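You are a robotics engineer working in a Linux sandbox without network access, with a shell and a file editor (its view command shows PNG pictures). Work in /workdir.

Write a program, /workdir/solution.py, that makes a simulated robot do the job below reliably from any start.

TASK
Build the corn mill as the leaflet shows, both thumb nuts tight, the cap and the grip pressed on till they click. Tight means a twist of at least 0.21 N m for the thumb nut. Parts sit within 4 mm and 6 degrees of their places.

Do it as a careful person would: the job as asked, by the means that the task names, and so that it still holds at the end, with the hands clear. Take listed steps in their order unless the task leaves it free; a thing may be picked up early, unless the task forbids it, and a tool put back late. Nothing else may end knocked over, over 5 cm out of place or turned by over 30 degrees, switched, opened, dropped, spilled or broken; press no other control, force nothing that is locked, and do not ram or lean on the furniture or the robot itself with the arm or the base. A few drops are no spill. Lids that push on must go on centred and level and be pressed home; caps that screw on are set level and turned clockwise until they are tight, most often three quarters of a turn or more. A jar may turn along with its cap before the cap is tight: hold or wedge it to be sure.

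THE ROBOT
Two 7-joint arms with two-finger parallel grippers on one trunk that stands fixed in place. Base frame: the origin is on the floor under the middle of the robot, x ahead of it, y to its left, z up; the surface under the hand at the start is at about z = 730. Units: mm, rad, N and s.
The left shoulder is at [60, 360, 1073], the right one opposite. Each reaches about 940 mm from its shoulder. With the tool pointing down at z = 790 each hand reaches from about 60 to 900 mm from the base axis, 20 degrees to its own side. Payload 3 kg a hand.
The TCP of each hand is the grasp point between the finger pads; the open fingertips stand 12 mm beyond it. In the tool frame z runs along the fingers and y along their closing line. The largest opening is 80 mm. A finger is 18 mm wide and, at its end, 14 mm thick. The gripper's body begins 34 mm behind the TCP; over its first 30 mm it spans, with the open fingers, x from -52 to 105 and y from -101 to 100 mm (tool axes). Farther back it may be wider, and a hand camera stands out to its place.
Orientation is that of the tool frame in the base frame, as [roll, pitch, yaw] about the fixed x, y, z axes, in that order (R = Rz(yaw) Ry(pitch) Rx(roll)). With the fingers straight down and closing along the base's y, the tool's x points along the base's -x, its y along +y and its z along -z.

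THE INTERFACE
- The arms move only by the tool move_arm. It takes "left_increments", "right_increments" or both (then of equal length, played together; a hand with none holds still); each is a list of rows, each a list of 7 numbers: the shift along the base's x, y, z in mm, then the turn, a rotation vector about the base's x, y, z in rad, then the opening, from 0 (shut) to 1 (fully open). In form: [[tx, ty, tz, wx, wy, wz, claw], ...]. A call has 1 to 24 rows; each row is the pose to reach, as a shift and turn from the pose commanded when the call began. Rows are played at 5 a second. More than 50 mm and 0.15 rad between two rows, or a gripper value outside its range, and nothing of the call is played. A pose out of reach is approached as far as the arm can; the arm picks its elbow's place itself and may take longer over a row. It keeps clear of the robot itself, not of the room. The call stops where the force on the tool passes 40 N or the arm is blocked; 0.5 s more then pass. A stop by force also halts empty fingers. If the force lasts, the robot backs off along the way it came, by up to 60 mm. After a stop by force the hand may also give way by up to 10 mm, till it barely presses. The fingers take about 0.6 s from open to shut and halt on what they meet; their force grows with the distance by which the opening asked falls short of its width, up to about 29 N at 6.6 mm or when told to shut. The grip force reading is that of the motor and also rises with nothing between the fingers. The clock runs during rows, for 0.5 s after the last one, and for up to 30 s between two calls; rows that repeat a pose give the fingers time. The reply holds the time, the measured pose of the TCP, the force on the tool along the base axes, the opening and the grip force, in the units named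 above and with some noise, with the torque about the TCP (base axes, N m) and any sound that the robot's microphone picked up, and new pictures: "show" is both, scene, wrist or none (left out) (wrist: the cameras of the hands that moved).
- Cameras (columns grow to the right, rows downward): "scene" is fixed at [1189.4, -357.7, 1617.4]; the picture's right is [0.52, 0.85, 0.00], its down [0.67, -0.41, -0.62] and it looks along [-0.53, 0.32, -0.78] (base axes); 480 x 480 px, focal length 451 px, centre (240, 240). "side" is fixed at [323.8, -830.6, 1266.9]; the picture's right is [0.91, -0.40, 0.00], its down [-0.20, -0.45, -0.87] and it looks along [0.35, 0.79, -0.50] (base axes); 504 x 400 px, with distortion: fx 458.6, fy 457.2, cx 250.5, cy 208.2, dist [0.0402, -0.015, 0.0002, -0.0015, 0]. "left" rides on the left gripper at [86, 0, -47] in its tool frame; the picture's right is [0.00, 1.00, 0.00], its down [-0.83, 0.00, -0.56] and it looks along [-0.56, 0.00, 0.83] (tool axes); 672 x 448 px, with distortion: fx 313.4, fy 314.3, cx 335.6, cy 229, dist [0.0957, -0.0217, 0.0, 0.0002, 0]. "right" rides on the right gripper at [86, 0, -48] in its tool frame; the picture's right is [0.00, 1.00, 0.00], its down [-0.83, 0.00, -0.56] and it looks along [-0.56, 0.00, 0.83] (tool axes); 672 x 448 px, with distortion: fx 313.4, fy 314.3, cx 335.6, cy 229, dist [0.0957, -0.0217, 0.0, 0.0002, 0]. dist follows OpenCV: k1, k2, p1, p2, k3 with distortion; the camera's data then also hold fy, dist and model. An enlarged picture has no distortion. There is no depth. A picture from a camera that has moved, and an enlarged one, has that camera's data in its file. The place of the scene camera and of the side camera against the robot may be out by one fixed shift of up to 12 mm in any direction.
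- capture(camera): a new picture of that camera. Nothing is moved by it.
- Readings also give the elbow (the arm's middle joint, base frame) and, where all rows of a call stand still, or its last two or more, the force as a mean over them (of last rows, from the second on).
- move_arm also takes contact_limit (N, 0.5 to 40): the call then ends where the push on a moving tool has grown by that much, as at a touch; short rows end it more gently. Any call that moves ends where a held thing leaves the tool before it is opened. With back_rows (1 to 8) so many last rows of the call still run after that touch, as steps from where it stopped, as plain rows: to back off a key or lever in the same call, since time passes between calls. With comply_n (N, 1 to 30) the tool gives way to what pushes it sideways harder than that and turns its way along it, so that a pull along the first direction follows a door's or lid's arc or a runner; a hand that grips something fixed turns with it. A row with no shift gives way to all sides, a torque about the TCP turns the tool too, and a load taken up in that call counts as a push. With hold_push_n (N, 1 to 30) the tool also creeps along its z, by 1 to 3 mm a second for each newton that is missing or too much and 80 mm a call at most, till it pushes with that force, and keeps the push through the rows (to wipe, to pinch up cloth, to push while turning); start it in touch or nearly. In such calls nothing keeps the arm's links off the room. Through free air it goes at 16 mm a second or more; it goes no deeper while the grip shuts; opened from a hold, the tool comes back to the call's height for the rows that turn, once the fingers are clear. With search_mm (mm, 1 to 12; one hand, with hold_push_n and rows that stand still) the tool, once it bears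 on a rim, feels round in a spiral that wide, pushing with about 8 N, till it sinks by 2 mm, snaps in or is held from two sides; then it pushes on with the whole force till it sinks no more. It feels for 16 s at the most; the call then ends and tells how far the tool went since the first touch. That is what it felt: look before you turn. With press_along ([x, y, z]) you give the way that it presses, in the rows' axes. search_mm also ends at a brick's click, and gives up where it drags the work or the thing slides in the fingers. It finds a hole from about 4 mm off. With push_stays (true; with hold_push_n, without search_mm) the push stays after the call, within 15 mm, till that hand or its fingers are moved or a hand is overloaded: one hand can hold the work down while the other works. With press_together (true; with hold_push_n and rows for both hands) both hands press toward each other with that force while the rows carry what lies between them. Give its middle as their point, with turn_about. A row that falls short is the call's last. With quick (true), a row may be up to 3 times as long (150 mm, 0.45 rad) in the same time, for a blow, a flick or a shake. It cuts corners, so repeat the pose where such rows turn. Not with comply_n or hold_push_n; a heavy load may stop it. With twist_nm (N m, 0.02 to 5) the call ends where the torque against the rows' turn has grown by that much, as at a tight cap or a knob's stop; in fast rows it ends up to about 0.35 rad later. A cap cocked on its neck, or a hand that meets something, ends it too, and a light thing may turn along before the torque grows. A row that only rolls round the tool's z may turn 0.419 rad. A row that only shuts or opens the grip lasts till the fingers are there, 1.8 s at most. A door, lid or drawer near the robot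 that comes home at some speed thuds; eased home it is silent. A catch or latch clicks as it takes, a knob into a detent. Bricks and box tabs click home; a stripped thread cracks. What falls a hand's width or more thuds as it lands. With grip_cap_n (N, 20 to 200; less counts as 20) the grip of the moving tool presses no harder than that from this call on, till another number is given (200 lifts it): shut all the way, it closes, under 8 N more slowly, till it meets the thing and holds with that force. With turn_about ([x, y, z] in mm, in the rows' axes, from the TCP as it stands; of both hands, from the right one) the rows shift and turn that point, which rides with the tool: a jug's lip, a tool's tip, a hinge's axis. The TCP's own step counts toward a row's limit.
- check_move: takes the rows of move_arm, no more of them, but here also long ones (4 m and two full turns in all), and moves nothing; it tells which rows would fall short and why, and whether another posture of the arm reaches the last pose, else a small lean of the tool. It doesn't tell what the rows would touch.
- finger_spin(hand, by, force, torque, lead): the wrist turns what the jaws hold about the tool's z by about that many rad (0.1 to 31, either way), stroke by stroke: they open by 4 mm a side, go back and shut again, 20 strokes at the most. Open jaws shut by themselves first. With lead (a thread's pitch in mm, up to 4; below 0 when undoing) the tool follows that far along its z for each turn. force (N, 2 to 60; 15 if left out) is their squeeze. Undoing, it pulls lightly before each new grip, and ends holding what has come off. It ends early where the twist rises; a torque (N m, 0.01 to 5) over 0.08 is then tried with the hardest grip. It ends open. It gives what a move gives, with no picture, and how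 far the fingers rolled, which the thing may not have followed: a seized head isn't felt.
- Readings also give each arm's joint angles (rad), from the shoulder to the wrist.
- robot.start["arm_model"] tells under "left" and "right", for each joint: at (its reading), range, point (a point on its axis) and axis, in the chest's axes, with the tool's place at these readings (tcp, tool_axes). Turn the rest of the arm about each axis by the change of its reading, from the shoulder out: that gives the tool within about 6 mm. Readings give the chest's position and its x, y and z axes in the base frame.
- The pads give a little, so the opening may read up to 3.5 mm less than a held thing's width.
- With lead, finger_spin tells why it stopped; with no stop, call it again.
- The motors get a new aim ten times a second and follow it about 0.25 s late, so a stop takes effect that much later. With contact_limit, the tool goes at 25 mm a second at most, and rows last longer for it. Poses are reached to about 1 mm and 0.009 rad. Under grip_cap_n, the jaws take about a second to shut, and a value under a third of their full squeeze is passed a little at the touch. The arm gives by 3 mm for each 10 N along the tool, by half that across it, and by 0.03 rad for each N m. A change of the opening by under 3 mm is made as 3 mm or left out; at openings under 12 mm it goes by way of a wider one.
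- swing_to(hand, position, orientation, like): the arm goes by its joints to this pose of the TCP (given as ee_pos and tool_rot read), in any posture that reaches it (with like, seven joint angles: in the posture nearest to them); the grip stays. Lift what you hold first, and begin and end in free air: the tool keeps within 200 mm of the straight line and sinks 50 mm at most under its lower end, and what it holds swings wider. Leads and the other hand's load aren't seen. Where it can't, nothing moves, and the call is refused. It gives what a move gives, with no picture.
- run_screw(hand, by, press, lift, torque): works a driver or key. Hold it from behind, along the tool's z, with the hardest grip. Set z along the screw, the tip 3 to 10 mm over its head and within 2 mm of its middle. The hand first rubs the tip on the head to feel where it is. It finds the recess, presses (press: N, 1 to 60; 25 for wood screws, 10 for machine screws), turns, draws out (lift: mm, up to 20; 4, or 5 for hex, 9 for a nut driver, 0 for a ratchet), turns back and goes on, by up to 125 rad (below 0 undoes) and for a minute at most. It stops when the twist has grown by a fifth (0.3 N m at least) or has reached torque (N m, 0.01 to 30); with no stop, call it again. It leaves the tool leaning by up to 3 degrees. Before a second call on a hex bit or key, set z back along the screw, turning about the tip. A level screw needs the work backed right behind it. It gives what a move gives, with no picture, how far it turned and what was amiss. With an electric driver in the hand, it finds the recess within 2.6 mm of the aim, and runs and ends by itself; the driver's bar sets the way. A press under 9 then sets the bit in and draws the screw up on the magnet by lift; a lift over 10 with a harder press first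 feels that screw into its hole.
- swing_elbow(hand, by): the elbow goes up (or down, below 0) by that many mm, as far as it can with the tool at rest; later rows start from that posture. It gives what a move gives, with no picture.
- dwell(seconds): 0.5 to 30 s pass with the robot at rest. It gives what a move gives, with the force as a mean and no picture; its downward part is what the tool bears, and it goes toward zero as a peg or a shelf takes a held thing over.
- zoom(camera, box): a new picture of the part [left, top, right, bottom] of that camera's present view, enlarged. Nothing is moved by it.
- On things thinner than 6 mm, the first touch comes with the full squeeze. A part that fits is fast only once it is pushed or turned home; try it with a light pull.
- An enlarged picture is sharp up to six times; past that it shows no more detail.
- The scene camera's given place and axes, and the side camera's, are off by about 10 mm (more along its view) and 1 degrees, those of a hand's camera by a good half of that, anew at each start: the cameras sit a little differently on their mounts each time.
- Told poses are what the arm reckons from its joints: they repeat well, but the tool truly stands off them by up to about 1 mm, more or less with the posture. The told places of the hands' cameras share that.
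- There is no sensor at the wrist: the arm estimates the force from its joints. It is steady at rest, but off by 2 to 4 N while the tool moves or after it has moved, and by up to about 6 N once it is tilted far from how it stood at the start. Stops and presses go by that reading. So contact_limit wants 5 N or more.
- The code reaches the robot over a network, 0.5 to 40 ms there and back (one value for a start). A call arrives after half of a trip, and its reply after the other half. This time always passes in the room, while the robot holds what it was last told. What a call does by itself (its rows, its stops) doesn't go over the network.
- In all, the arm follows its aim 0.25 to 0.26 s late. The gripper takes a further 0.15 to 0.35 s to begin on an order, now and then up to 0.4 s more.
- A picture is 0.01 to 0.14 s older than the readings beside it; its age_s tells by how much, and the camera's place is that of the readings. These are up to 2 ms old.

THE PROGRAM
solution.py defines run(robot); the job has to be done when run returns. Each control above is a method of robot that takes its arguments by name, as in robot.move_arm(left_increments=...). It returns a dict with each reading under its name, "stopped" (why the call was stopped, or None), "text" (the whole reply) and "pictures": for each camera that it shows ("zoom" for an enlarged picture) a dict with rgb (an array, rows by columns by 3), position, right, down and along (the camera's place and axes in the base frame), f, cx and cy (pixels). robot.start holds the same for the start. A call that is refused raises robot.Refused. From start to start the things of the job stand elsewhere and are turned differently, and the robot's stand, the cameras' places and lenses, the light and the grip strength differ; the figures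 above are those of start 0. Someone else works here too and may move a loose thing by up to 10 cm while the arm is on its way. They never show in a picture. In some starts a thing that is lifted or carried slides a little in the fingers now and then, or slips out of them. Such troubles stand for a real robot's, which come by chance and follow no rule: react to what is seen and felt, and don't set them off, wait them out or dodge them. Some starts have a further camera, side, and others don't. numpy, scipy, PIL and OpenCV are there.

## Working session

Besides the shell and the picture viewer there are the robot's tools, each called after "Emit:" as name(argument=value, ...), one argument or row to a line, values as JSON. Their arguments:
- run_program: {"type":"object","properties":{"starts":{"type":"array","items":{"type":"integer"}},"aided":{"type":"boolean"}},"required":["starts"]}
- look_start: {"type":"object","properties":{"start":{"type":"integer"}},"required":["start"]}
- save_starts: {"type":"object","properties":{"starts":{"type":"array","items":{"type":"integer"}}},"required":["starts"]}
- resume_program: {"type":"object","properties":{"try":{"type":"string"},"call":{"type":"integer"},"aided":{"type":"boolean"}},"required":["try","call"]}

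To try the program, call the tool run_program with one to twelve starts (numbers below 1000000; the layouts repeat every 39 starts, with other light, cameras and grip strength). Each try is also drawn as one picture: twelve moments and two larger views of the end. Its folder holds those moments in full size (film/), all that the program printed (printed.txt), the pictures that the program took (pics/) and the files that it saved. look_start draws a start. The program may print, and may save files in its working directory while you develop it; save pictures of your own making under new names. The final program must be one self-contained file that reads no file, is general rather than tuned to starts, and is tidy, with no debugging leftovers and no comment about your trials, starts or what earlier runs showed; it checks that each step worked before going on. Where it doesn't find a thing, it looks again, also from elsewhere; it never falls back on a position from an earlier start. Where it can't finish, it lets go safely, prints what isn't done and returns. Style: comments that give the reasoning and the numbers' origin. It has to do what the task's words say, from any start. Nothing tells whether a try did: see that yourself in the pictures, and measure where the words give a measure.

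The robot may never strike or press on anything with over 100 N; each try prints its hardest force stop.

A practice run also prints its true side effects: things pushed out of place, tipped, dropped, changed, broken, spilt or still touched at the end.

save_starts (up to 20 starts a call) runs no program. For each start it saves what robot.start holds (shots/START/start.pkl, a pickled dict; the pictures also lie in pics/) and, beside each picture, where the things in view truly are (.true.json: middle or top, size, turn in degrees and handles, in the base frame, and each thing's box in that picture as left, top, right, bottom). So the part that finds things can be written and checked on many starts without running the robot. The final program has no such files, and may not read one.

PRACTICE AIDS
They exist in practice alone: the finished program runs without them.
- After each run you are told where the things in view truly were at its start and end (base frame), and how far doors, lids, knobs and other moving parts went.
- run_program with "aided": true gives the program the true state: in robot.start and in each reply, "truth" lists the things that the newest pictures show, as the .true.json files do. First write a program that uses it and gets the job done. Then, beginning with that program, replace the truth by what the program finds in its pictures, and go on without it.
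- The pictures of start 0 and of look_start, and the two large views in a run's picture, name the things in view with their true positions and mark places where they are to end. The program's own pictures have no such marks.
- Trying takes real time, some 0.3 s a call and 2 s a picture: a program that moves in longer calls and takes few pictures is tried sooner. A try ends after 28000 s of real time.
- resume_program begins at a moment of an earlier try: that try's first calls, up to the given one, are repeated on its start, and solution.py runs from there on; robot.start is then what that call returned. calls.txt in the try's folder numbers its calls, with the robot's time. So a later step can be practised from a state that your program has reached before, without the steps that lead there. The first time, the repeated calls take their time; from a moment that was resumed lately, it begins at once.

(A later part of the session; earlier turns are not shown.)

```bash
cd /workdir && cat src/h_plan.py src/c_parts.py
```

```text
# ----------------------------------------------------------------------------------------------
# Planning: how to hold a part and which way to go, clear of everything that was seen
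# ----------------------------------------------------------------------------------------------

# Where each part is pinched: the width there, that place's x and y on the part (the pan and the
# hopper are too wide for the jaws and are taken by the wall), and how far down the fingertips go.
# Those of the bridge stay high, since the shaft comes up through it toward the palm.
PINCH = {"pan": (3, 0, 79.5, 10), "bed": (26, 0, 0, 24), "runner": (54, 0, 0, 24), "hopper": (2, 0, 62, 44.2),
         "shaft": (12, 0, 0, 116), "bridge": (32, 0, 0, 3), "nut": (28.6, 0, 0, 4), "bush": (31, 0, 0, 9.5),
         "crank": (29, 0, 0, 3), "cap": (24, 0, 0, 4), "grip": (24, 0, 0, 20)}
BY_THE_WALL = ("pan", "hopper")
PITCHES = np.radians([12, 24, 36, 45, 54, 63, 76, 90, 104, 117, 126, 135, 144])
SPARE = 22.0  # by how much the jaws open wider than the part
ROOM = 18.0  # the clearance wanted on the way
STEEPEST = 1.15  # rad: how far the tool may lean
LEAN_COST = (0.8, 1.8)  # for each rad, in taking a part and in placing it
CEILING = 1110.0

# T is the tool's pose in the part's frame while it holds the part, taking that in which it closes on it.
Grasp = collections.namedtuple("Grasp", "T taking width cost")
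Plan = collections.namedtuple("Plan", "cost name arm grasp pick place")


def pinches(name, T, aside):
    """The places to pinch a part at: the pose of the pads' middle, the width there, and a cost.
    A part that is only to be laid aside offers more of them."""
    fallen, top = tilt(T) > 30, shape_of(name).hull[:, 2].max()
    places = [(*PINCH[kind(name)], turn, 0) for turn in ((0, np.pi) if name in ("crank", *BY_THE_WALL) else (0,))]
    if aside and name == "crank":  # by its pin
        places += [(10, PIN_X, 0, 14, turn, 0.5) for turn in np.arange(8) * np.pi / 4]
    if aside and name == "bridge":  # off its middle, where it weighs on the pads' friction
        places += [(32, x, 0, 3, 0, abs(x) / 15) for x in (-20, 20, -35, 35)]
    pitches = [0] if name in BY_THE_WALL and tilt(T) < 10 else [0, *PITCHES, *-PITCHES]
    for (width, x, y, tips, turn, cost), pitch in itertools.product(places, pitches):
        # The pad's foremost corner reaches to tips, or nearly to the top of a part that is taken from its foot's side.
        corner = 8 * abs(np.cos(pitch)) + 9 * abs(np.sin(pitch))
        height = tips + corner if abs(pitch) < 1.6 else top - 1.5 - corner
        yield pose((x, y, height), tool_axes(turn) @ rot((0, pitch, 0))), width, cost
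    if fallen and aside and kind(name) in SMALL:  # end to end
        for turn in (np.pi / 2, -np.pi / 2):
            yield pose((0, 0, top / 2), rot((0, np.pi / 2, 0)) @ tool_axes(turn)), top, 0.3


def grasps(name, T, goal):
    """All ways to hold a part. On a lying one the fingers may have to stay back, to keep off the ground.
    A bridge beyond the upright tool's reach is taken with the tool rolled, and settles in the fingers."""
    aside = goal[2, 3] < BOARD_Z + 10
    rolls = np.radians([0, 7, -7, 11, -11, 14, -14] if name == "bridge" and aside else [0])
    for (pads, width, cost), roll in itertools.product(pinches(name, T, aside), rolls):
        for back in (0, 3, 7) if tilt(T) > 30 else (12 * abs(roll),):
            tool = backed(pads, 4 + back)  # the pads' middle is 4 mm beyond the TCP
            yield Grasp(tool, turned(tool, rot((roll, 0, 0)), pads[:3, 3]), width, cost + back / 5)


def spins(name, T, count=24):
    """The poses in which a part looks the same as in T."""
    if name == "crank":
        return [T]
    if name == "bridge":
        return [T, T @ pose(R=rot_z(np.pi))]
    steepest = np.arctan2(T[2, 1], T[2, 0])  # starting from here, one of them has a level closing line
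    return [T @ pose(R=rot_z(steepest + 2 * np.pi * k / count)) for k in range(count)]


def nearest_spin(name, T, like):
    """Of the poses in which a part looks the same as in T, the one that is most like another."""
    if shape_of(name).round:
        return pose(T[:3, 3], rot_between(like[:3, 2], T[:3, 2]) @ like[:3, :3])
    return max(spins(name, T), key=lambda spin: spin[:3, 0] @ like[:3, 0])


def backed(T, distance):
    return T @ pose((0, 0, -distance))


def leaning(tool):
    return np.arccos(np.clip(-tool[..., 2, 2], -1, 1))


def raised(T, height):
    return shifted(T, UP * max(height - T[2, 3], 0))


def finger_points(gap):
    points = FINGER_POINTS + (0, gap / 2, 0)
    return np.vstack([points, points * (-1, -1, 1)])


class Planner:
    def __init__(self, world, arms, margin=0.0):
        self.world, self.arms = world, arms
        self.margin = margin  # the room to spare round the things, in taking a part
        self.shunned = []  # (arm, tool pose) of plans that went wrong

    def gaps(self, arm, points, *but, radii=0.0, margin=0.0):
        """The least distance of the points from each thing, the parked hand, the ground and the room's sides."""
        world = self.world
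        things = world.things(*but) + [(HAND, other.home) for other in self.arms if other is not arm]
        side = points[:, 1] - world.board[1, 3]
        counter = np.maximum(TABLE_HALF + 20 + side, points[:, 2] - COUNTER_Z)
        rows = np.vstack([world.room(points, things, 35 + 1.5 * np.max(radii)) - margin,
                          points[:, 2] - world.ground(points), TABLE_HALF + 8 - side, counter])
        return (rows - radii).min(1)

    def link_gaps(self, arm, q, *but):
        """The same for the elbow, the forearm and the wrist, as balls."""
        _, joints, axes = arm.forward(q)
        balls = np.r_[np.linspace(joints[3], joints[4], 6), [joints[5] + s * 45 * axes[5] for s in (-1, 1)]]
        return self.gaps(arm, balls, *but, radii=np.r_[90, 75, 65, 60, 60, 54, 54, 54])

    def cost(self, arm, name, part, grasp, placing):
        """How tight it is for the open hand to come to a part, or to leave it upward; infinite where it cannot."""
        T = part @ (grasp.T if placing else grasp.taking)
        way, margin = (UP, 0.0) if placing else (-T[:3, 2], self.margin)
        if leaning(T) > STEEPEST or (HAND_POINTS @ T[2, :3]).min() + T[2, 3] < TABLE_Z:
            return np.inf
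        hand, fingers = apply(T, HAND_POINTS), apply(T, finger_points(grasp.width + SPARE))
        own = shape_of(name).distance(apply(inv(part), hand)).min()
        # The fingers' place is known best, so a millimetre counts double for them.
        gaps = np.r_[own, self.gaps(arm, np.r_[hand, hand + 40 * way], name, margin=margin) - 2,
                     2 * self.gaps(arm, np.r_[fingers, fingers + 20 * way], name, margin=margin / 2)]
        q = arm.solve(T) if gaps.min() > 0.3 else None
        if q is None or arm.solve(shifted(T, 50 * way)) is None:
            return np.inf
        links = self.link_gaps(arm, q, name)
        if links.min() < 5:
            return np.inf
        twist = wrap(yaw_and_lean(T[:3, :3])[0] - arm.azimuth(T[:3, 3]))
        failures = sum(other is arm and np.linalg.norm((P - T)[:3] / (0.5, 0.5, 0.5, 40)) < 1 for other, P in self.shunned)
        return (np.exp(-gaps / 7).sum() + np.exp(-links / 20).sum() + np.exp((0.72 - q[3]) / 0.12)
                + 0.03 * twist ** 2 + 2 * failures + LEAN_COST[placing] * leaning(T))

    def best_spin(self, arm, name, parts, grasp, placing):
        return min(((self.cost(arm, name, part, grasp, placing), part) for part in parts), key=lambda pair: pair[0])

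    def plans(self, name, T, goals):
        """For each goal, the arm and the grasp that suit a part best both at T and there, or None."""
        picks, starts = {}, spins(name, T)
        for goal in goals:
            ends, candidates, best = spins(name, goal), [], None
            for grasp in grasps(name, T, goal):
                leans = leaning(np.array(starts) @ grasp.taking).min(), leaning(np.array(ends) @ grasp.T).min()
                for arm in self.arms if max(leans) < STEEPEST else ():
                    cost = grasp.cost + max(0, -arm.sign * (T[1, 3] - goal[1, 3])) / 200  # rather not across the mill
                    candidates.append((cost + np.dot(LEAN_COST, leans), cost, arm, grasp))
            for least, cost, arm, grasp in sorted(candidates, key=lambda candidate: candidate[0]):
                if best and least + 0.4 > best.cost:
                    break
                key = arm.side, grasp.taking.tobytes()
                if key not in picks:
                    picks[key] = self.best_spin(arm, name, starts, grasp, False)
                picking, pick = picks[key]
                if cost + picking < (best.cost if best else np.inf):
                    placing, place = self.best_spin(arm, name, ends, grasp, True)
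                    if cost + picking + placing < (best.cost if best else np.inf):
                        best = Plan(cost + picking + placing, name, arm, grasp, pick, place)
            yield best

    def plan(self, name, T, goal):
        return next(self.plans(name, T, [goal]))

    def spots(self, name):
        """Free places for a part on the table in front of the board, the best first: the pose in which
        it is let go, and the one into which it then falls. Close over the ground the hand can tip
        a part by 75 degrees only, and its weight has to do the rest of a quarter turn."""
        world, shape = self.world, shape_of(name)
        ways = [(0, 0)]
        if tilt(world.poses[name]) > 30:
            ways += [(0.3, 0), (-0.3, 0)] if name == "crank" else [(0.3, 0), (np.pi / 2, np.pi / 2), (np.pi / 2 + 0.3, np.pi / 2)]
        if name == "shaft":  # it does not stand by itself
            ways = [(np.pi / 2, np.pi / 2)]
        for tips in ways:
            found = []
            for x, y, turn in itertools.product((-215, -250, -285), range(-300, 301, 50), range(2, 10 if tips[0] else 3)):
                T, settled = (world.resting(shape, rot_z(turn * np.pi / 4) @ rot((tip, 0, 0)), apply(world.board, (x, y, 0)))
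                              for tip in tips)
                room = world.room(apply(T, shape.hull), world.things(name)).min()
                if room > 30 and T[0, 3] > 370:  # nearer to the trunk the arms are cramped
                    far = np.linalg.norm(T[:2, 3] - world.poses[name][:2, 3])
                    found.append((far / 5 - min(room, 90), T, settled))
            for _, T, settled in sorted(found, key=lambda entry: entry[0])[:40 if tips[0] else 8]:
                yield T, settled

    def room(self, arm, T):
        """The clearance of a hand at a pose, with what it holds."""
        points = [HAND_POINTS, finger_points(arm.opening or arm.gap)]
        if arm.held:
            points.append(apply(arm.hold, np.r_[shape_of(arm.held).hull, shape_of(arm.held).skin]))
        points = apply(T, np.vstack(points))
        # Any loose part may have been moved into the way unseen; the hopper is 50 mm high.
        return min(self.gaps(arm, points, arm.held).min(), points[:, 2].min() - BOARD_Z - 40)

    def clear(self, arm, T):
        """The lowest pose over T that has room, or else the one that has most."""
        best = (-np.inf, T)
        for height in np.arange(T[2, 3], max(CEILING, T[2, 3] + 1), 12.0):
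            room = self.room(arm, raised(T, height))
            if room > best[0] + 1:
                best = (room, raised(T, height))
            if room > ROOM:
                break
        return best[1]

    def route(self, arm, goal):
        """Poses to go through: straight up till the hand is clear, across as low as can be, straight down."""
        start, end = self.clear(arm, arm.T), self.clear(arm, goal)
        wanted = min(ROOM, self.room(arm, start), self.room(arm, end)) - 2
        best = (-np.inf, None)
        for height in [0, *np.arange(min(start[2, 3], end[2, 3]) + 40, CEILING, 40.0)]:
            A, B = raised(start, height), raised(end, height)
            # Near the wall or the leaflet the hand may have to turn elsewhere than all along the way.
            inner = np.r_[0.5 * (A + B)[:2, 3] * (0.9, 0.7), max(A[2, 3], B[2, 3])]
            for via in ([], [pose(inner, A[:3, :3]), pose(inner, B[:3, :3])]):
                way = [A, *via, B]
                poses = [T for P, Q in zip(way, way[1:]) for T in arm.line(P, Q, 25.0)]
                room = min(self.room(arm, T) for T in poses)
                if room > best[0] + 1:
                    best = (room, way)
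                if room > wanted:
                    return [*way, goal]
        return [*best[1], goal]


# ----------------------------------------------------------------------------------------------
# The parts and the hand, in mm. The sizes were measured in enlarged, calibrated pictures.
# ----------------------------------------------------------------------------------------------

def bore_mouth(radius, z, at):
    """The mouth of a hole in a box: an edge to look for, with no body."""
    return Lathe("green", [(radius, z), (radius + 0.01, z, 0)], at)


def post(x):
    return [Lathe("green", [(0, 18), (10.9, 18, 0), (8, 140), (0, 140)], (x, 0)),
            Lathe("steel", [(0, 140), (4, 140), (4, 161, 0), (3, 162), (0, 162)], (x, 0))]


STUD_X, STUD_TOP, PIN_X = 108.0, 162.0, 64.0
PEG = [Lathe("green", [(0, 18), (21.9, 18), (21.9, 37, 0), (19.9, 40), (0, 40)]),
       Lathe("steel", [(0, 40), (12, 40, 0), (12, 49, 0), (9.5, 52), (0, 52)])]

SHAPES = {
    # The plate is 18 mm thick; its rounded edge shows 2 mm lower.
    "base": Shape(Box("green", (-124.8, 124.8), (-59.7, 59.7), (0, 16)), *PEG, *post(-STUD_X), *post(STUD_X)),
    "peg": Shape(*PEG), "post": Shape(*post(0)), "posts": Shape(*post(-STUD_X), *post(STUD_X)),
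    "pan": Shape(Lathe("steel", [(22.6, 0), (82, 0), (82, 34), (79, 34), (79, 4), (22.6, 4)])),
    "bed": Shape(Lathe("stone", [(12.6, 0), (55, 0), (55, 22), (13, 22, 0), (6.6, 22, 0), (6.6, 12, 0), (12.6, 12, 0)]),
                 Lathe("brass", [(6.6, 22, 0), (13, 22), (13, 42), (6.6, 42)])),
    "runner": Shape(Lathe("stone", [(13.8, 0), (55, 0), (55, 22), (21.8, 22, 0), (21.8, 12, 0), (13.8, 12)]),
                    Lathe("green", [(21.8, 22, 0), (27, 22), (27, 42), (21.8, 42)])),
    "hopper": Shape(Lathe("steel", [(29.5, 0), (31.5, 0, 0), (31.5, 17, 0), (64, 44), (64, 50), (62.4, 50),
                                    (62.4, 44.1), (29.5, 17.9)])),
    # The shaft's worm, from 40 to 80 mm, has no plain outline and is left out.
    "shaft": Shape(Lathe("steel", [(0, 0), (4.5, 0), (6, 1.5, 0), (6, 40, 0), (0, 40)]),
                   Lathe("steel", [(0, 80), (6, 80, 0), (6, 139.5, 0), (4.5, 141), (0, 141)])),
    "bridge": Shape(Box("green", (-124, 124), (-16, 16), (0, 10)), bore_mouth(10.6, 10, (0, 0)),
                    bore_mouth(4.7, 10, (-STUD_X, 0)), bore_mouth(4.7, 10, (STUD_X, 0))),
    "nut": Shape(Lathe("brass", [(4.3, 0), (8, 0), (8, 5), (14.5, 5), (14.5, 16), (4.3, 16)])),
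    "bush": Shape(Lathe("red", [(6.5, 0), (10, 0), (10, 9), (15.5, 9), (15.5, 19), (6.5, 19)])),
    "crank": Shape(Lathe("green", [(6.3, 0), (14.5, 0), (14.5, 20), (6.3, 20)]),
                   Box("green", (12, 73.8), (-8.7, 8.7), (2, 11.3)),
                   Lathe("steel", [(0, 12), (5, 12), (5, 38.5, 0), (3.5, 40), (0, 40)], (PIN_X, 0))),
    "cap": Shape(Lathe("black", [(6.3, 0), (12, 0), (12, 16), (10, 18), (0, 18), (0, 10), (6.3, 10, 0)])),
    "grip": Shape(Lathe("wood", [(5.3, 0), (12, 0), (12, 40, 0), (10, 42), (0, 42), (0, 29), (5.3, 29, 0)])),
}
BOARD = Shape(Box("cream", (-170, 170), (-440, 440), (-12, 0)))
TABLE_Z, BOARD_Z = 730.0, 742.0
COUNTER_Z = 1030.0  # the counter to the right of the table, with what stands on it
TABLE_HALF = 545.0  # from the middle of the board to the wall on the left and to the table's right edge

# The shaft's socket on the board, with the foot of the shaft as its origin.
SOCKET = Shape(Lathe("cream", [(7, 0, 0), (14, 0), (14, 26), (7, 26)]))

# One finger with its pad's face at y = 0, a little oversize: the part of a picture that it covers.
FINGER = Shape(Box("black", (-10.5, 10.5), (-1, 16), (-12, 13.5)), Box("steel", (-12, 12), (0, 34), (-40, -8)))
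# For clearances: a finger at its true size; the hand's body, its camera, the box at its back, the wrist.
FINGER_POINTS = np.vstack([Box("", (-9, 9), (0, 14), (-8, 12)).surface(6, rim=True),
                           Box("", (-10, 10), (8, 28), (-34, -14)).surface(8, rim=True)])
HAND = Shape(Box("", (-24, 24), (-102, 102), (-150, -34)), Box("", (24, 106), (-18, 18), (-100, -43)),
             Box("", (-53, -24), (-20, 20), (-85, -40)),
             Lathe("", [(0, -290), (52, -290), (47, -150), (47, -100), (30, -60), (0, -60)]))
HAND_POINTS = np.vstack([box.surface(10, rim=True) for box in HAND.solids[:3]] + [HAND.solids[3].surface(16)])
```

```bash
cd /workdir && cat src/g_world.py; cat z_debug.py lg.sh
```

```text
# ----------------------------------------------------------------------------------------------
# The work place: finding things on it
# ----------------------------------------------------------------------------------------------

LEAFLET_WIDTH, LEAFLET_LENGTH = 420.0, 300.0
FLAT = (5, 5, 2, 1e-3, 1e-3, 0.2)  # the spread of a pose that stands level
SMALL = ("nut", "bush", "cap", "grip")
SURE = 0.55  # a fit in the survey's pictures, which are coarse, that ends the search
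# Bare steel parts that have fallen over: their tilt, and the headings to try.
LYING = {"shaft": (np.pi / 2, np.radians(range(0, 180, 5))), "hopper": (0.93, np.radians(range(0, 360, 15)))}
# The paint to look for, and the height at which it shows over the part's foot.
MARKS = {"base": ("green", 14), "bridge": ("green", 16), "runner": ("green", 34), "bed": ("stone", 18),
         "bush": ("red", 6), "crank": ("green", 10), "nut": ("brass", 8), "grip": ("wood", 12), "cap": ("black", 8)}


def kind(name):
    return name.rstrip("12")


def shape_of(name):
    return SHAPES[kind(name)]


def bearing(name, T):
    """The direction about the vertical in which a part points, or a round one leans."""
    return np.arctan2(T[1, 2], T[0, 2]) if shape_of(name).round else heading(T)


def right_way_round(name, T, view):
    """The cap, the grip and the shaft have nearly the same outline end for end. Turns the pose round
    if the picture shows the dark bore, or the worm, at the other end."""
    shape, wrong = shape_of(name), False
    sight = unit(apply(inv(T), view.eye) - shape.middle)
    if name in ("cap", "grip") and abs(sight[2]) > 0.4:
        t, z = np.linspace(0, 2 * np.pi, 24), 2 * shape.middle[2] * (sight[2] > 0)
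        rings = apply(T, [np.c_[r * np.cos(t), r * np.sin(t), 0 * t + z] for r in (3.0, 8.3)])
        inner, outer = np.median(sample(view.smooth, view.project(rings)).mean(2), axis=1)
        wrong = (inner < 0.75 * outer) == (sight[2] > 0)
    elif name == "shaft" and tilt(T) > 45:
        across = unit(np.cross(sight, UP))
        lines = apply(T, [np.outer(np.arange(42, 99.5, 0.5), UP) + side * across for side in range(-8, 9, 2)])
        rough = abs(np.diff(sample(view.smooth, view.project(lines)).mean(2), axis=1))
        wrong = rough[:, -34:].mean() > rough[:, :34].mean()
    return T @ turned(np.eye(4), rot((np.pi, 0, 0)), shape.middle) if wrong else T


def fit_leaflet(places):
    """The leaflet as a slab: the plane, leaning back, that holds most of the matched features."""
    places = places[(places[:, 2] > BOARD_Z + 25) & (places[:, 2] < 1020) & (places[:, 0] > 700)]
    best, chance = [], np.random.default_rng(0)
    for _ in range(400 if len(places) > 20 else 0):
        a, b, c = places[chance.choice(len(places), 3, replace=False)]
        normal = unit(np.cross(b - a, c - a))
        near = places[abs((places - a) @ normal) < 3]
        if 0.2 < abs(normal[2]) < 0.8 and len(near) > len(best):
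            best = near
    if len(best) < 20:
        return None
    middle = best.mean(0)
    normal = np.linalg.svd(best - middle, full_matrices=False)[2][2]
    normal *= np.sign(normal[2])
    level = unit(np.cross(UP, normal))
    rising = np.cross(normal, level)
    T = pose(middle - rising * (middle[2] - TABLE_Z) / rising[2], np.c_[level, rising, normal])
    # Only a part of its width may have been seen: the slab covers every place that it can then have.
    low, high = np.percentile((best - middle) @ level, (1, 99))
    sides = min(low, high + 15 - LEAFLET_WIDTH), max(high, low - 15 + LEAFLET_WIDTH)
    return Shape(Box("paper", sides, (0, LEAFLET_LENGTH), (-260, 0))), T  # solid to the back, with its stand


class World:
    """The last known poses of the board, the leaflet and the parts."""

    def __init__(self):
        self.board = None
        self.fixtures = []  # (shape, pose) of the leaflet and the shaft's socket
        self.poses = {}
        self.built = ["base"]
        self.absent = []  # (name, place) where a close look did not find a part

    def things(self, *but):
        return [(shape_of(name), T) for name, T in self.poses.items() if name not in but] + self.fixtures

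    def move_mill(self, T):
        """Puts the base at T, and with it all that is built."""
        change = T @ np.linalg.inv(self.poses["base"])  # exact, or rounding errors would grow with each move
        for name in self.built:
            self.poses[name] = change @ self.poses[name]

    def ground(self, points):
        """The height of the board or the table under the points."""
        if self.board is None:
            return np.full(len(points), BOARD_Z)
        over = (abs(apply(inv(self.board), points)[:, :2]) < BOARD.solids[0].high[:2]).all(1)
        return np.where(over, BOARD_Z, TABLE_Z)

    @staticmethod
    def room(points, things, within=100.0):
        """The distances of the points from each of the things, as far as these are near enough to matter."""
        distances = np.full((len(things), len(points)), 200.0)
        squares = (points ** 2).sum(1)
        for row, (shape, T) in zip(distances, things):
            middle = apply(T, shape.middle)
            near = squares - 2 * points @ middle + middle @ middle < (shape.radius + within) ** 2
            if near.any():
                row[near] = shape.distance((points[near] - T[:3, 3]) @ T[:3, :3])
        return distances

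    def resting(self, shape, R, xy, level=None):
        """The pose of a shape that is let down over a place till it touches the ground, or a level."""
        T = pose(np.r_[xy[:2], 0] - R @ shape.middle, R)
        points = apply(T, shape.hull)
        return shifted(T, UP * ((level or self.ground(points)) - points[:, 2]).max())

    def level(self, name):
        """The height of what bears a part, or None where that is the ground."""
        points = apply(self.poses[name], shape_of(name).hull)
        return points[:, 2].min() if (points[:, 2] - self.ground(points)).min() > 6 else None

    def stood(self, name, T):
        """A measured pose, made level if it nearly is: a part on flat ground stands exactly upright."""
        if name == "shaft" or tilt(T) > 4:
            return T
        return turned(T, rot_between(T[:3, 2], UP), apply(T, shape_of(name).middle))

    def patches(self, name, views, count):
        """The places, seen from above, that look most like a part's painted outline: (xy, heading)."""
        shape, (colour, height) = shape_of(name), MARKS[kind(name)]
        x, y = np.meshgrid(np.arange(280, 1040, 2.0), np.arange(-640, 720, 2.0), indexing="ij")
        grid = np.stack([x, y, 0 * x + BOARD_Z + height], -1)
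        total, seen = np.zeros(x.shape), np.zeros(x.shape)
        for view in views:
            pixels = view.project(grid)
            shown = view.shows(pixels, view.free & view.uncovered(self.things(name)))
            total += view.paint(colour, pixels) * shown
            seen += shown
        painted = (total / (seen + 0.3)).astype(np.float32)
        if self.board is not None:
            painted *= abs(y - self.board[1, 3]) < TABLE_HALF
        half, scores = int(shape.radius / 2) + 7, []
        headings = [0.0] if shape.round else np.arange(0, 2 * np.pi if name == "crank" else np.pi, np.pi / 24)
        for turn in headings:
            inner = np.zeros((2 * half + 1,) * 2, np.uint8)
            for solid in shape.solids:
                outline = ((solid.hull - shape.middle) @ rot_z(turn).T)[:, 1::-1] / 2 + half
                if solid.colour == colour:
                    cv2.fillConvexPoly(inner, cv2.convexHull(np.round(outline).astype(np.int32)), 1)
            outer = cv2.dilate(inner, np.ones((13, 13))) - cv2.dilate(inner, np.ones((5, 5)))
            scores.append(cv2.filter2D(painted, -1, inner / inner.sum() - 0.7 * outer / outer.sum()))
        best, turns = np.max(scores, axis=0), np.argmax(scores, axis=0)
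        peaks = np.argwhere((best == ndimage.maximum_filter(best, 15)) & (best > max(0.1, 0.4 * best.max())))
        peaks = sorted(map(tuple, peaks), key=lambda cell: -best[cell])[:count]
        return [(grid[cell][:2], headings[turns[cell]]) for cell in peaks]

    def outlines(self, name, views, count, lying=False):
        """The places where the edges of a bare steel part, which has no paint to go by, show best."""
        shape, others, found = shape_of(name), self.things(name), []
        for x, y in itertools.product(range(-240, 241, 120), range(-480, 481, 120)):
            xy = apply(self.board, (x, y, 0))
            shifts = square(60, 3.0)
            shifts = shifts[self.room(xy + shifts + 8 * UP, others).min(0) > shape.hull[:, 0].max() / 2]
            if lying:
                angle, turns = LYING[name]
                starts = [self.resting(shape, rot_z(turn) @ rot((0, angle, 0)), xy) for turn in turns]
            else:
                leans = [np.zeros(3)]
                if name == "hopper":  # it may hang over an edge of the board, and then leans outward
                    leans += [0.33 * np.cross(UP, out) for out in np.r_[np.eye(3)[:2], -np.eye(3)[:2]]
                              if abs(out[:2] @ (x, y) - abs(out[:2]) @ BOARD.solids[0].high[:2]) < 90]
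                starts = [pose(np.r_[xy[:2], BOARD_Z + shape.middle[2] - 9 * np.linalg.norm(lean)], rot(lean))
                          @ pose(-shape.middle) for lean in leans]
            found += [slide(shape, T, views, others, shifts) for T in starts if len(shifts)]
        found.sort(key=lambda pair: -pair[1])
        return [(apply(T, shape.middle)[:2], bearing(name, T)) for T, _ in found[:count]]

    @staticmethod
    def attitudes(name, turn):
        """The ways in which a part may lie, in groups, the usual first."""
        def tipped(angle, count):
            return [rot(rot_z(turn + 2 * np.pi * k / count)[:, 1] * angle) @ rot_z(turn) for k in range(count)]
        yield [rot_z(turn)]
        if name not in ("base", "shaft"):
            yield tipped(0.28, 8)
        if kind(name) in SMALL:
            yield tipped(np.pi / 2, 16) + tipped(0.95, 12)
            yield tipped(np.pi, 1)
        elif name == "crank":
            yield [rot_z(turn + off) @ rot((side, 0, 0)) for side in (np.pi / 2, -np.pi / 2) for off in (-0.15, 0, 0.15)]
        elif name in LYING:
            yield tipped(LYING[name][0], 1)

    def lie(self, name, views, enough, xy, turn, level=None):
        """The pose of a loose part near a place that fits the pictures best, and its quality."""
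        shape, others, best = shape_of(name), self.things(name), (None, -1.0)
        shifts = square(9, 1.5) if level is None else square(30, 2.0)
        for group in self.attitudes(name, turn):
            starts = [self.resting(shape, R, xy, level) for R in group]
            if name == "bridge":  # it lies on two rests, 8 mm high
                starts += [shifted(T, 8 * UP) for T in starts]
            starts = sorted((slide(shape, T, views, others, shifts) for T in starts), key=lambda pair: -pair[1])
            spread = FLAT if abs(group[0][2, 2]) > 0.99 and name != "shaft" else (5, 5, 3, 0.2, 0.2, 0.2)
            found = best_fit(shape, [T for T, _ in starts[:4]], views, others, reach=4.0, spread=spread)
            # A tilted pose has more freedom to fit, so it has to fit clearly better.
            best = found if found[1] > best[1] + 0.04 else best
            if best[1] > enough:
                break
        return best

    def places(self, name, views, in_mill):
        """Where a part may be, the likeliest first. in_mill lists poses in which it may have stuck there."""
        yield from (self.patches if kind(name) in MARKS else self.outlines)(name, views, 3)
        yield from ((apply(T, shape_of(name).middle), heading(T), T[2, 3]) for T in in_mill)
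        if name in LYING:
            yield from self.outlines(name, views, 3, lying=True)

    def in_view(self, name, T, views):
        """From 0 to 1: how far the pictures can tell of a part at T. Two clear views of it make 1."""
        return min(sum(share_shown(view, shape_of(name), T, self.things(name)) for view in views), 1.0)

    def find(self, name, views, in_mill=()):
        """Looks for a loose part anywhere in the pictures and notes its pose. Returns the fit's quality."""
        best = (None, 0.0)
        for place in self.places(name, views, in_mill):
            T, seen = self.lie(name, views, SURE, *place)
            doubts = sum(kind(other) == kind(name) and np.linalg.norm(at - T[:3, 3]) < 15 for other, at in self.absent)
            best = max(best, (T, seen * self.in_view(name, T, views) * 0.8 ** doubts), key=lambda pair: pair[1])
            if best[1] > SURE:
                break
        T, seen = best
        if seen > 0.25:  # from so far off, heights are good to about 4 mm only
            sunk = self.ground(T[None, :3, 3])[0] - T[2, 3]
            self.poses[name] = shifted(T, UP * max(sunk, 0) * (tilt(T) < 4))
        return seen

    def confirm(self, name, views):
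        """Forgets a loose part if the pictures show its place without it."""
        shape, T = shape_of(name), self.poses[name]
        if self.in_view(name, T, views) == 1:
            if best_fit(shape, [T], views, self.things(name), spread=(2, 2, 1, 0.02, 0.02, 0.03))[1] < SURE:
                del self.poses[name]

    def follow_mill(self, views):
        """Finds the mill again within 11 cm and 30 degrees of its last place. Returns the fit's quality."""
        shape, old, found = SHAPES["base"], self.poses["base"], []
        for turn in np.radians(np.arange(-30, 31, 5)):
            self.move_mill(old @ pose(R=rot_z(turn)))
            found.append(slide(shape, self.poses["base"], views, self.things("base"), square(111, 3.0)))
        self.move_mill(max(found, key=lambda pair: pair[1])[0])
        T, seen = best_fit(shape, [self.poses["base"]], views, self.things("base"), reach=4.0, spread=(5, 5, 0.3, 1e-4, 1e-4, 0.1))
        self.move_mill(T if seen > 0.35 else old)
        return seen

    def find_board(self, views):
        """The board lies square to the robot or nearly, with the mill base near its middle."""
        T = pose(np.r_[self.poses["base"][:2, 3], BOARD_Z])
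        T, _ = slide(BOARD, T, views, self.things(), square(120, 3.0))
        self.board = fit(BOARD, T, views, self.things(), reach=8.0, spread=(20, 20, 1, 1e-3, 1e-3, 0.1))




# ---- development only ----
import pickle, time, os, sys, traceback
np.set_printoptions(suppress=True, precision=2, linewidth=200)
DBG = dict(n=0, t0=time.time(), calls=0, fits=[], last=None)
def P(*a): print('[%3d %3.0fs]' % (DBG['calls'], time.time() - DBG['t0']), *a, flush=True)
def dstr(A, B, mid=(0, 0, 0)):
    return 'd=%s r=%s' % (apply(B, mid) - apply(A, mid), np.degrees(rotvec(B[:3, :3] @ A[:3, :3].T)).round(1))
class Rob:
    def __init__(s, r): s.r = r; s.start = r.start; s.Refused = r.Refused
    def __getattr__(s, k):
        f = getattr(s.r, k)
        def g(**kw):
            rep = f(**kw); DBG['calls'] += 1; DBG['last'] = rep
            o = {a: b for a, b in kw.items() if 'increments' not in a and a not in ('position', 'orientation', 'like')}
            if k not in ('capture', 'zoom'):
                side = kw.get('hand') or ('left' if 'left_increments' in kw else 'right')
                extra = [l for l in rep['text'].split('\n') if not l.startswith(('left_', 'right_', 'time', 'chest', 'left joints', 'right joints')) and l.strip()]
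                rows = kw.get(side + '_increments', [[9] * 7])
                if o or extra or rep["stopped"]:
                    P('   ', k, side[0], o, 'p', np.array(rep[side + '_ee_pos']), 'F', rep[side + '_ft_force'], 'M', rep[side + '_torque'], 'gap', rep[side + '_finger_gap'], ' | '.join(extra).replace('the force on the tool changed by as much as was asked; the commanded pose now lies on the row\'s line, as far along as the tool got', 'TOUCH')[:420])
            return rep
        return g
def slim(v):
    d = {k: x for k, x in v.__dict__.items() if k not in ('free', 'smooth', 'tensor')}
    d['rgb'] = cv2.imencode('.jpg', d['rgb'], [1, 97])[1]; return d
_best = best_fit
def best_fit(shape, starts, views, others, *a, **k):
    t = time.time(); R, q = _best(shape, starts, views, others, *a, **k)
    who = sys._getframe(1).f_code.co_name
    if who not in ('lie', 'confirm') or who == 'lie' and len(views) == 1:
        names = {id(s): n for n, s in SHAPES.items()}; name = names.get(id(shape), '?'); who = sys._getframe(2).f_code.co_name if who == 'look_at' else who
        DBG['n'] += 1; v = views[-1]; T = starts[0]
        P('  fit', DBG['n'], who, name, 'at', R[:3, 3].round(1), 'tilt %.1f' % tilt(R), dstr(T, R), 'q %.2f' % q, '%.1fs' % (time.time() - t) if time.time() - t > 1 else '')
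        im = (255 * (v.rgb[..., ::-1] / 255.) ** .7).astype(np.uint8).copy()
        for u in model_edges(v, shape, R, others)[1]: cv2.circle(im, tuple((u * 8).astype(int).tolist()), 10, (255, 0, 255), -1, cv2.LINE_AA, 3)
        im = im[::-1, ::-1].copy(); cv2.putText(im, '%d %s %s %.2f' % (DBG['n'], who, name, q), (5, 28), 0, 1, (0, 255, 255), 2)
        cv2.imwrite('fit_%03d.jpg' % DBG['n'], im)
        DBG['fits'].append(dict(n=DBG['n'], who=who, name=name, starts=starts, T0=T, T=R, views=[slim(v) for v in views], a=a, k=k, others=[(names[id(s)], X) for s, X in others if id(s) in names]))
    return R, q
def traced(cls, name, show=None):
    f = getattr(cls, name)
    def g(s, *a, **k):
        t = time.time()
        try: r = f(s, *a, **k)
        except Trouble as e:
            P('TROUBLE in', name, e); raise
        if show: P(name, show(s, r, *a), '%.1fs' % (time.time() - t))
        return r
    setattr(cls, name, g)
def showplan(r):
    if r is None: return 'NONE'
    o = lambda T: '%s yaw %.0f lean %.0f' % (T[:3, 3].round(), np.degrees(yaw_and_lean(T[:3, :3])[0]), np.degrees(np.linalg.norm(yaw_and_lean(T[:3, :3])[1])))
    return '%s %s cost %.2f pick %s place %s' % (r.name, r.arm.side, r.cost, o(r.pick @ r.grasp.taking), o(r.place @ r.grasp.T))
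traced(Planner, 'plan', lambda s, r, name, *a: name + ' ' + showplan(r))
traced(Builder, 'plan_room', lambda s, r, name: name + ' ' + showplan(r))
traced(Observer, 'inspect', lambda s, r, name: '%s %s t%.0f' % (name, r and r.side, tilt(s.world.poses[name])))
traced(World, 'follow_mill', lambda s, r, *a: 'q %.2f %s' % (r, s.poses['base'][:3, 3]))
traced(World, 'find', lambda s, r, name, *a: '%s q%.2f %s' % (name, r, '%s t%.0f' % (apply(s.poses[name], shape_of(name).middle).round(), tilt(s.poses[name])) if name in s.poses else 'NONE'))
traced(Observer, 'calibrate_on_base', lambda s, r, arm: '%s %s' % (arm.mount[:3, 3], np.degrees(rotvec(arm.mount[:3, :3]))))
traced(Observer, 'first_look', lambda s, r, *a: ' '.join('%s %s' % (arm.mount[:3, 3], np.degrees(rotvec(arm.mount[:3, :3]))) for arm in s.arms))
traced(Observer, 'look_in_hand', lambda s, r, arm: 'hold %s %s' % (arm.hold[:3, 3], arm.hold[:3, 2].round(3)))
traced(Observer, 'find_front', lambda s, r: 'heading %.1f' % np.degrees(heading(s.world.poses['base'])))
traced(Builder, 'lower', lambda s, r, arm, e: 'foot h %.1f off %s' % (s.height(arm.T @ arm.hold), (arm.T @ arm.hold - e)[:2, 3]))
traced(Builder, 'measure_in_mill', lambda s, r, arm, name: '%s h %.1f (home %s)' % (name, r, STEPS[name].home))
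_pictures = Observer.pictures
def pictures(s, arm, shift):
    vs = _pictures(s, arm, shift); DBG.setdefault('survey', []).append((DBG['calls'], arm.side, vs)); return vs
Observer.pictures = pictures
_pick = Builder.pick
def save_state(s, name):
    st = dict(poses=s.world.poses, board=s.world.board, fixtures=[((f.solids[0].low, f.solids[0].high) if f is not SOCKET else None, T) for f, T in s.world.fixtures],
              built=s.world.built, arms=[dict(mount=x.mount, white=x.white, opening=x.opening, held=x.held, hold=x.hold, held_width=x.held_width) for x in s.arms], start={k: v for k, v in s.robot.start.items() if k != 'pictures'},
              pictures={k: s.robot.start['pictures'][k] for k in ('left', 'right')}, calls=DBG['calls'], extra={})
    pickle.dump(st, open('state_%03d_%s.pkl' % (DBG['calls'], name), 'wb'))
def pick(s, plan):
    P('==== pick', showplan(plan)); save_state(s, plan.name)
    return _pick(s, plan)
_stock = Builder.take_stock
def take_stock(s, name):
    P('==== take_stock', name); save_state(s, 'stock_' + name)
    return _stock(s, name)
Builder.take_stock = take_stock
Builder.pick = pick
def restore(robot, path):
    st = pickle.load(open(path, 'rb')); robot.start = dict(st['start'], pictures=st['pictures']); B = Builder(robot); DBG['calls'] = st['calls']
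    if 'leaflet' in st: st['fixtures'] = [(st['leaflet'][:2], st['leaflet'][2])]; st['built'] = ['base'] + st['built']
    B.world.poses, B.world.board, B.world.built = st['poses'], st['board'], st['built']; B.__dict__.update(st['extra'])
    B.world.fixtures = [(Shape(Box('paper', *zip(*f))) if f else SOCKET, T) for f, T in st['fixtures']]
    rep = robot.dwell(seconds=0.5)
    for x, d in zip(B.arms, st['arms']): x.__dict__.update(d); x.read(rep)
    return B
_run = run
def run(robot):
    DBG['t0'] = time.time(); robot = Rob(robot)
    try: main(robot)
    except Exception: traceback.print_exc(file=sys.stdout)
    finally:
        pickle.dump(DBG['fits'], open('fits.pkl', 'wb')); pickle.dump([(c, sd, [slim(v) for v in vs]) for c, sd, vs in DBG.get('survey', [])], open('survey.pkl', 'wb')); P('end', time.strftime('%H:%M:%S'))
def main(robot): _run(robot)
#!/bin/bash
# lg.sh RUN [from] [to] : condensed log
grep -v -E "^\[.*\]     (move_arm . \{'contact_limit': (10|25)\} p .* gap [0-9.]+ $|dwell)" runs/$1/printed.txt | grep -v -E "^\[.*\] (look_in_hand hold|measure_in_mill)" | sed -E 's/ +/ /g; s/\[ /[/g; s/ M \[[^]]*\]//; s/ [0-9.]+s$//' | cut -c1-${W:-190} | sed -n "${2:-1},${3:-400}p"
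```

```bash
cd /workdir && ./lg.sh 026_start4 1 200 | grep -v "fit " | head -70
```

```text
[29 61s] find base q0.67 [650. -26. 824.] t0
[29 64s] first_look [-2.11 -1.96 -11.77] [-0.58 0.13 0.45] [0.61 -7.17 -8.74] [-0.23 -0.01 0.32]
[29 70s] find bridge q0.76 [785. -26. 756.] t0
[29 73s] find bed q0.78 [770. 194. 764.] t0
[29 75s] find runner q0.80 [833. 382. 764.] t0
[29 81s] find crank q0.76 [748. -407. 762.] t0
[29 83s] find bush q0.87 [552. 386. 752.] t0
[29 86s] find nut1 q0.64 [749. -182. 750.] t0
[29 95s] find nut2 q0.44 [672. -480. 745.] t46
[29 97s] find grip q0.74 [622. -430. 763.] t0
[29 99s] find cap q0.62 [816. -217. 752.] t0
[29 107s] find pan q0.67 [600. 219. 760.] t0
[29 115s] find hopper q0.68 [616. -290. 767.] t0
[29 118s] find shaft q0.73 [640. 359. 813.] t1
[38 154s] swing_elbow l {'hand': 'left', 'by': 150} p [650.3 -25.8 954. ] F [0.4, -0.3, -1.0] gap 80.0 left hand out of reach, approached as far as the arm can: row 1
[40 158s] calibrate_on_base [-2.01 -2.63 -9.95] [-0.48 0.11 0.43]
[50 178s] swing_elbow r {'hand': 'right', 'by': 150} p [650.1 -25.4 954.4] F [1.1, -0.4, -1.3] gap 80.0 right hand out of reach, approached as far as the arm can: row 1
[52 182s] calibrate_on_base [0.65 -7.92 -8.92] [-0.23 0. 0.33]
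[55 190s] find_front heading -90.0
[55 190s] plan pan pan left cost 0.35 pick [554. 154. 765.] yaw -35 lean 0 place [576. -55. 783.] yaw -68 lean 0
[55 191s] plan bed bed left cost 0.29 pick [771. 194. 779.] yaw -9 lean 0 place [650. -25. 818.] yaw -53 lean 0
[55 191s] plan hopper hopper right cost 0.15 pick [588. -235. 799.] yaw 27 lean 0 place [593. -1. 882.] yaw 67 lean 0
[55 191s] plan bridge NONE
[55 193s] plan bridge bridge left cost 2.10 pick [456. -25. 745.] yaw -90 lean 0 place [650. -25. 904.] yaw -90 lean 0
[55 193s] plan_room bridge bridge right cost 1.72 pick [784. -26. 767.] yaw 90 lean 7 place [456. -25. 746.] yaw 90 lean 0
[55 193s] ==== pick bridge right cost 1.72 pick [784. -26. 767.] yaw 90 lean 7 place [456. -25. 746.] yaw 90 lean 0
[64 218s] move_arm r {'contact_limit': 7.0} p [454.9 -26.9 746.4] F [1.2, -2.6, -2.5] gap 32.0 stopped in row 1 (right hand): TOUCH
[66 222s] plan bridge bridge left cost 2.27 pick [456. -26. 744.] yaw -90 lean 0 place [650. -25. 904.] yaw -90 lean 0
[66 223s] plan nut1 nut1 right cost 1.53 pick [749. -183. 760.] yaw 118 lean 12 place [650. 82. 917.] yaw 52 lean 12
[66 223s] plan cap cap right cost 0.85 pick [816. -217. 759.] yaw 18 lean 0 place [650. -25. 942.] yaw 22 lean 0
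[66 223s] plan pan pan left cost 0.35 pick [554. 154. 765.] yaw -35 lean 0 place [576. -55. 783.] yaw -68 lean 0
[66 223s] ==== pick pan left cost 0.35 pick [554. 154. 765.] yaw -35 lean 0 place [576. -55. 783.] yaw -68 lean 0
[79 261s] move_arm l {'contact_limit': 7.0} p [576.4 -54.5 782.4] F [-1.1, 1.8, 2.2] gap 2.7 
[79 261s] lower foot h 19.8 off [0.53 -0.85]
[82 267s] plan bed bed left cost 0.28 pick [771. 194. 779.] yaw -9 lean 0 place [650. -26. 818.] yaw -49 lean 0
[82 267s] ==== pick bed left cost 0.28 pick [771. 194. 779.] yaw -9 lean 0 place [650. -26. 818.] yaw -49 lean 0
[88 284s] move_arm l {} p [748.2 96.2 884.6] F [0.0, 0.2, -0.6] gap 0.0 heard: thud | stopped in row 5 (left hand): the held thing left the tool; the commanded pose is now the measured one
Trouble: the bed slipped out of the fingers
[90 288s] ==== take_stock bed
[117 343s] follow_mill q 0.67 [649.87 -25.35 742.15]
[117 346s] find bed q0.76 [766. 165. 763.] t0
[117 349s] find nut2 q0.47 [670. -478. 746.] t27
[117 349s] plan bed bed left cost 0.40 pick [766. 165. 778.] yaw -29 lean 0 place [650. -25. 818.] yaw 50 lean 0
[117 349s] ==== pick bed left cost 0.40 pick [766. 165. 778.] yaw -29 lean 0 place [650. -25. 818.] yaw 50 lean 0
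[130 395s] move_arm l {'contact_limit': 7.0} p [650.4 -25. 817.7] F [-0.2, -0.7, -5.1] gap 25.7 stopped in row 1 (left hand): TOUCH
[130 395s] lower foot h 39.9 off [0.2 0.09]
[133 399s] plan runner runner left cost 0.41 pick [833. 382. 779.] yaw 2 lean 0 place [651. -25. 840.] yaw 36 lean 0
[133 399s] ==== pick runner left cost 0.41 pick [833. 382. 779.] yaw 2 lean 0 place [651. -25. 840.] yaw 36 lean 0
[145 431s] move_arm l {'contact_limit': 7.0} p [651.2 -25.7 860.4] F [0.6, 0.6, -4.6] gap 52.3 stopped in row 1 (left hand): TOUCH
[145 431s] lower foot h 82.5 off [1.35 -0.14]
[153 450s] move_arm l {'contact_limit': 7.0} p [652.7 -24.9 840.2] F [1.9, 1.0, -1.2] gap 52.3 
[153 450s] lower foot h 61.5 off [0.28 -1.18]
[156 458s] plan hopper hopper right cost 0.15 pick [588. -235. 799.] yaw 27 lean 0 place [593. -3. 882.] yaw 68 lean 0
[156 458s] ==== pick hopper right cost 0.15 pick [588. -235. 799.] yaw 27 lean 0 place [593. -3. 882.] yaw 68 lean 0
[158 462s] swing_elbow l {'hand': 'left', 'by': 150} p [467.5 324.9 1064.1] F [1.2, 0.1, -1.0] gap 74.1 left hand out of reach, approached as far as the arm can: row 1
[159 462s] move_arm l {} p [453.9 355.6 1078.3] F [2.0, 1.1, -0.8] gap 74.1 the left forearm leant on something, up to 44 N | stops so far: 1 | stopped in row 2 (left hand): the arm was bloc
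Trouble: stopped in row 2 (left hand): the arm was blocked; the commanded pose is now the measured one
[159 462s] ==== take_stock hopper
[161 464s] move_arm l {} p [469.4 308.8 1079.8] F [0.2, 0.4, -2.2] gap 74.1 stops so far: 1
[163 467s] move_arm l {} p [529.8 280.5 1059.8] F [-0.5, -1.4, -1.0] gap 74.1 stops so far: 1
[165 469s] move_arm l {} p [470.3 149.9 1049.9] F [2.1, -1.3, -1.4] gap 74.1 stops so far: 1
[167 473s] move_arm l {} p [510.5 310.5 1040.7] F [1.1, -0.9, -1.7] gap 74.1 stops so far: 1
[169 475s] move_arm l {} p [509.3 39.4 1068.7] F [1.1, -1.4, -2.0] gap 74.1 stops so far: 1
[171 478s] move_arm l {} p [470. 70.7 1040.9] F [1.0, -0.9, -0.7] gap 74.1 stops so far: 1
[173 481s] move_arm l {} p [461.7 194.4 1058.1] F [0.8, -0.3, -1.4] gap 74.1 stops so far: 1
[174 481s] swing_elbow l {'hand': 'left', 'by': 150} p [461.8 194.5 1058. ] F [0.8, -0.5, -1.0] gap 74.1 left hand out of reach, approached as far as the arm can: row 1 | stops so far: 1
[175 483s] move_arm l {} p [455.9 260.2 1060.8] F [2.0, 1.3, 0.0] gap 74.1 the left forearm leant on something, up to 68 N | hardest press of base, trunk or arm so far: 64 N | stops so far: 
Trouble: stopped in row 2 (left hand): the arm was blocked (forearm on something outside); the commanded pose is now the measured one
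[176 484s] move_arm l {} p [453.9 291.3 1066.2] F [1.5, -0.1, -2.0] gap 74.1 the left forearm leant on something, up to 17 N | hardest press of base, trunk or arm so far: 64 N | stops so far
Trouble: stopped in row 2 (left hand): the arm was blocked; the commanded pose is now the measured one
```

```bash
cd /workdir && W=330 ./lg.sh 026_start8 1 400 | tail -32
```

```text
Trouble: stopped in row 3 (right hand): the force on the tool passed its limit at 40 N (the readings are from after the stop); the commanded pose is now the measured one
[193 550s] move_arm r {} p [450. -361.1 1077.4] F [-0.3, 0.6, -0.4] gap 36.6 stops so far: 1, the hardest at 40 N
Not done: nut1, nut2, bush, crank, cap, grip
Traceback (most recent call last):
 File "solution.py", line 2043, in run
 try: main(robot)
 ~~~~^^^^^^^
 File "solution.py", line 2047, in main
 def main(robot): _run(robot)
 ~~~~^^^^^^^
 File "solution.py", line 1942, in run
 builder.build()
 ~~~~~~~~~~~~~^^
 File "solution.py", line 1926, in build
 self.attempt(step, name)
 ~~~~~~~~~~~~^^^^^^^^^^^^
 File "solution.py", line 1917, in attempt
 return step(*name)
 File "solution.py", line 1866, in build_in
 self.tighten(arm, name)
 ~~~~~~~~~~~~^^^^^^^^^^^
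 File "solution.py", line 1805, in tighten
 self.run_down(arm, name)
 ~~~~~~~~~~~~~^^^^^^^^^^^
 File "solution.py", line 1797, in run_down
 arm.roll(turn, wide, sink)
 ~~~~~~~~^^^^^^^^^^^^^^^^^^
 File "solution.py", line 763, in roll
 rows = [(0 * UP, 0 * UP, opening)] + [(-sink * UP, angle * k / count * UP, opening) for k in range(sink == 0, count + 1)]
 ~~~~~^^^^^^^^^^^^^^^^^^^^^^
TypeError: 'numpy.bool' object cannot be interpreted as an integer
[193 550s] end 04:25:08
```

```bash
cd /workdir && ls runs/026_start4 | grep -v fit_ | head -40; sed -n 150,180p runs/026_start4/calls.txt | cut -c1-260; grep -n "forearm" runs/026_start4/printed.txt | cut -c1-420 | head
```

```text
calls.txt
film
film.png
fits.pkl
pics
printed.txt
solution.py
state_055_bridge.pkl
state_066_pan.pkl
state_082_bed.pkl
state_090_stock_bed.pkl
state_117_bed.pkl
state_133_runner.pkl
state_156_hopper.pkl
state_159_stock_hopper.pkl
state_179_stock_hopper.pkl
state_206_hopper.pkl
survey.pkl
150 262.8 s zoom
151 264.8 s move_arm
152 265.7 s move_arm
153 267.5 s move_arm
154 269.4 s move_arm
155 270.8 s move_arm
156 270.8 s zoom
157 274.0 s move_arm
158 274.8 s swing_elbow
159 275.8 s move_arm
160 275.8 s capture
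161 277.3 s move_arm
162 277.3 s capture
163 278.7 s move_arm
164 278.7 s capture
165 280.7 s move_arm
166 280.7 s capture
167 284.5 s move_arm
168 284.5 s capture
169 287.1 s move_arm
170 287.1 s capture
171 288.8 s move_arm
172 288.8 s capture
173 290.0 s move_arm
174 290.8 s swing_elbow
175 293.7 s move_arm
176 294.7 s move_arm
177 296.4 s move_arm
178 297.5 s move_arm
179 298.9 s swing_to
180 298.9 s capture
103:[159 462s]     move_arm l {} p [ 453.9  355.6 1078.3] F [2.0, 1.1, -0.8] M [-0.05, 0.38, -0.03] gap 74.1 the left forearm leant on something, up to 44 N | stops so far: 1 | stopped in row 2 (left hand): the arm was blocked; the commanded pose is now the measured one
114:[175 483s]     move_arm l {} p [ 455.9  260.2 1060.8] F [2.0, 1.3, 0.0] M [-0.05, 0.27, 0.04] gap 74.1 the left forearm leant on something, up to 68 N | hardest press of base, trunk or arm so far: 64 N | stops so far: 2 | stopped in row 2 (left hand): the arm was blocked (forearm on something outside); the commanded pose is now the measured one
115:Trouble: stopped in row 2 (left hand): the arm was blocked (forearm on something outside); the commanded pose is now the measured one
116:[176 484s]     move_arm l {} p [ 453.9  291.3 1066.2] F [1.5, -0.1, -2.0] M [0.01, 0.26, -0.03] gap 74.1 the left forearm leant on something, up to 17 N | hardest press of base, trunk or arm so far: 64 N | stops so far: 3 | stopped in row 2 (left hand): the arm was blocked; the commanded pose is now the measured one
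118:[177 485s]     move_arm l {} p [ 452.5  306.  1067.2] F [1.1, 0.3, -2.1] M [0.03, 0.2, 0.01] gap 74.1 the left forearm leant on something, up to 48 N | hardest press of base, trunk or arm so far: 64 N | stops so far: 4 | stopped in row 2 (left hand): the arm was blocked; the commanded pose is now the measured one
```

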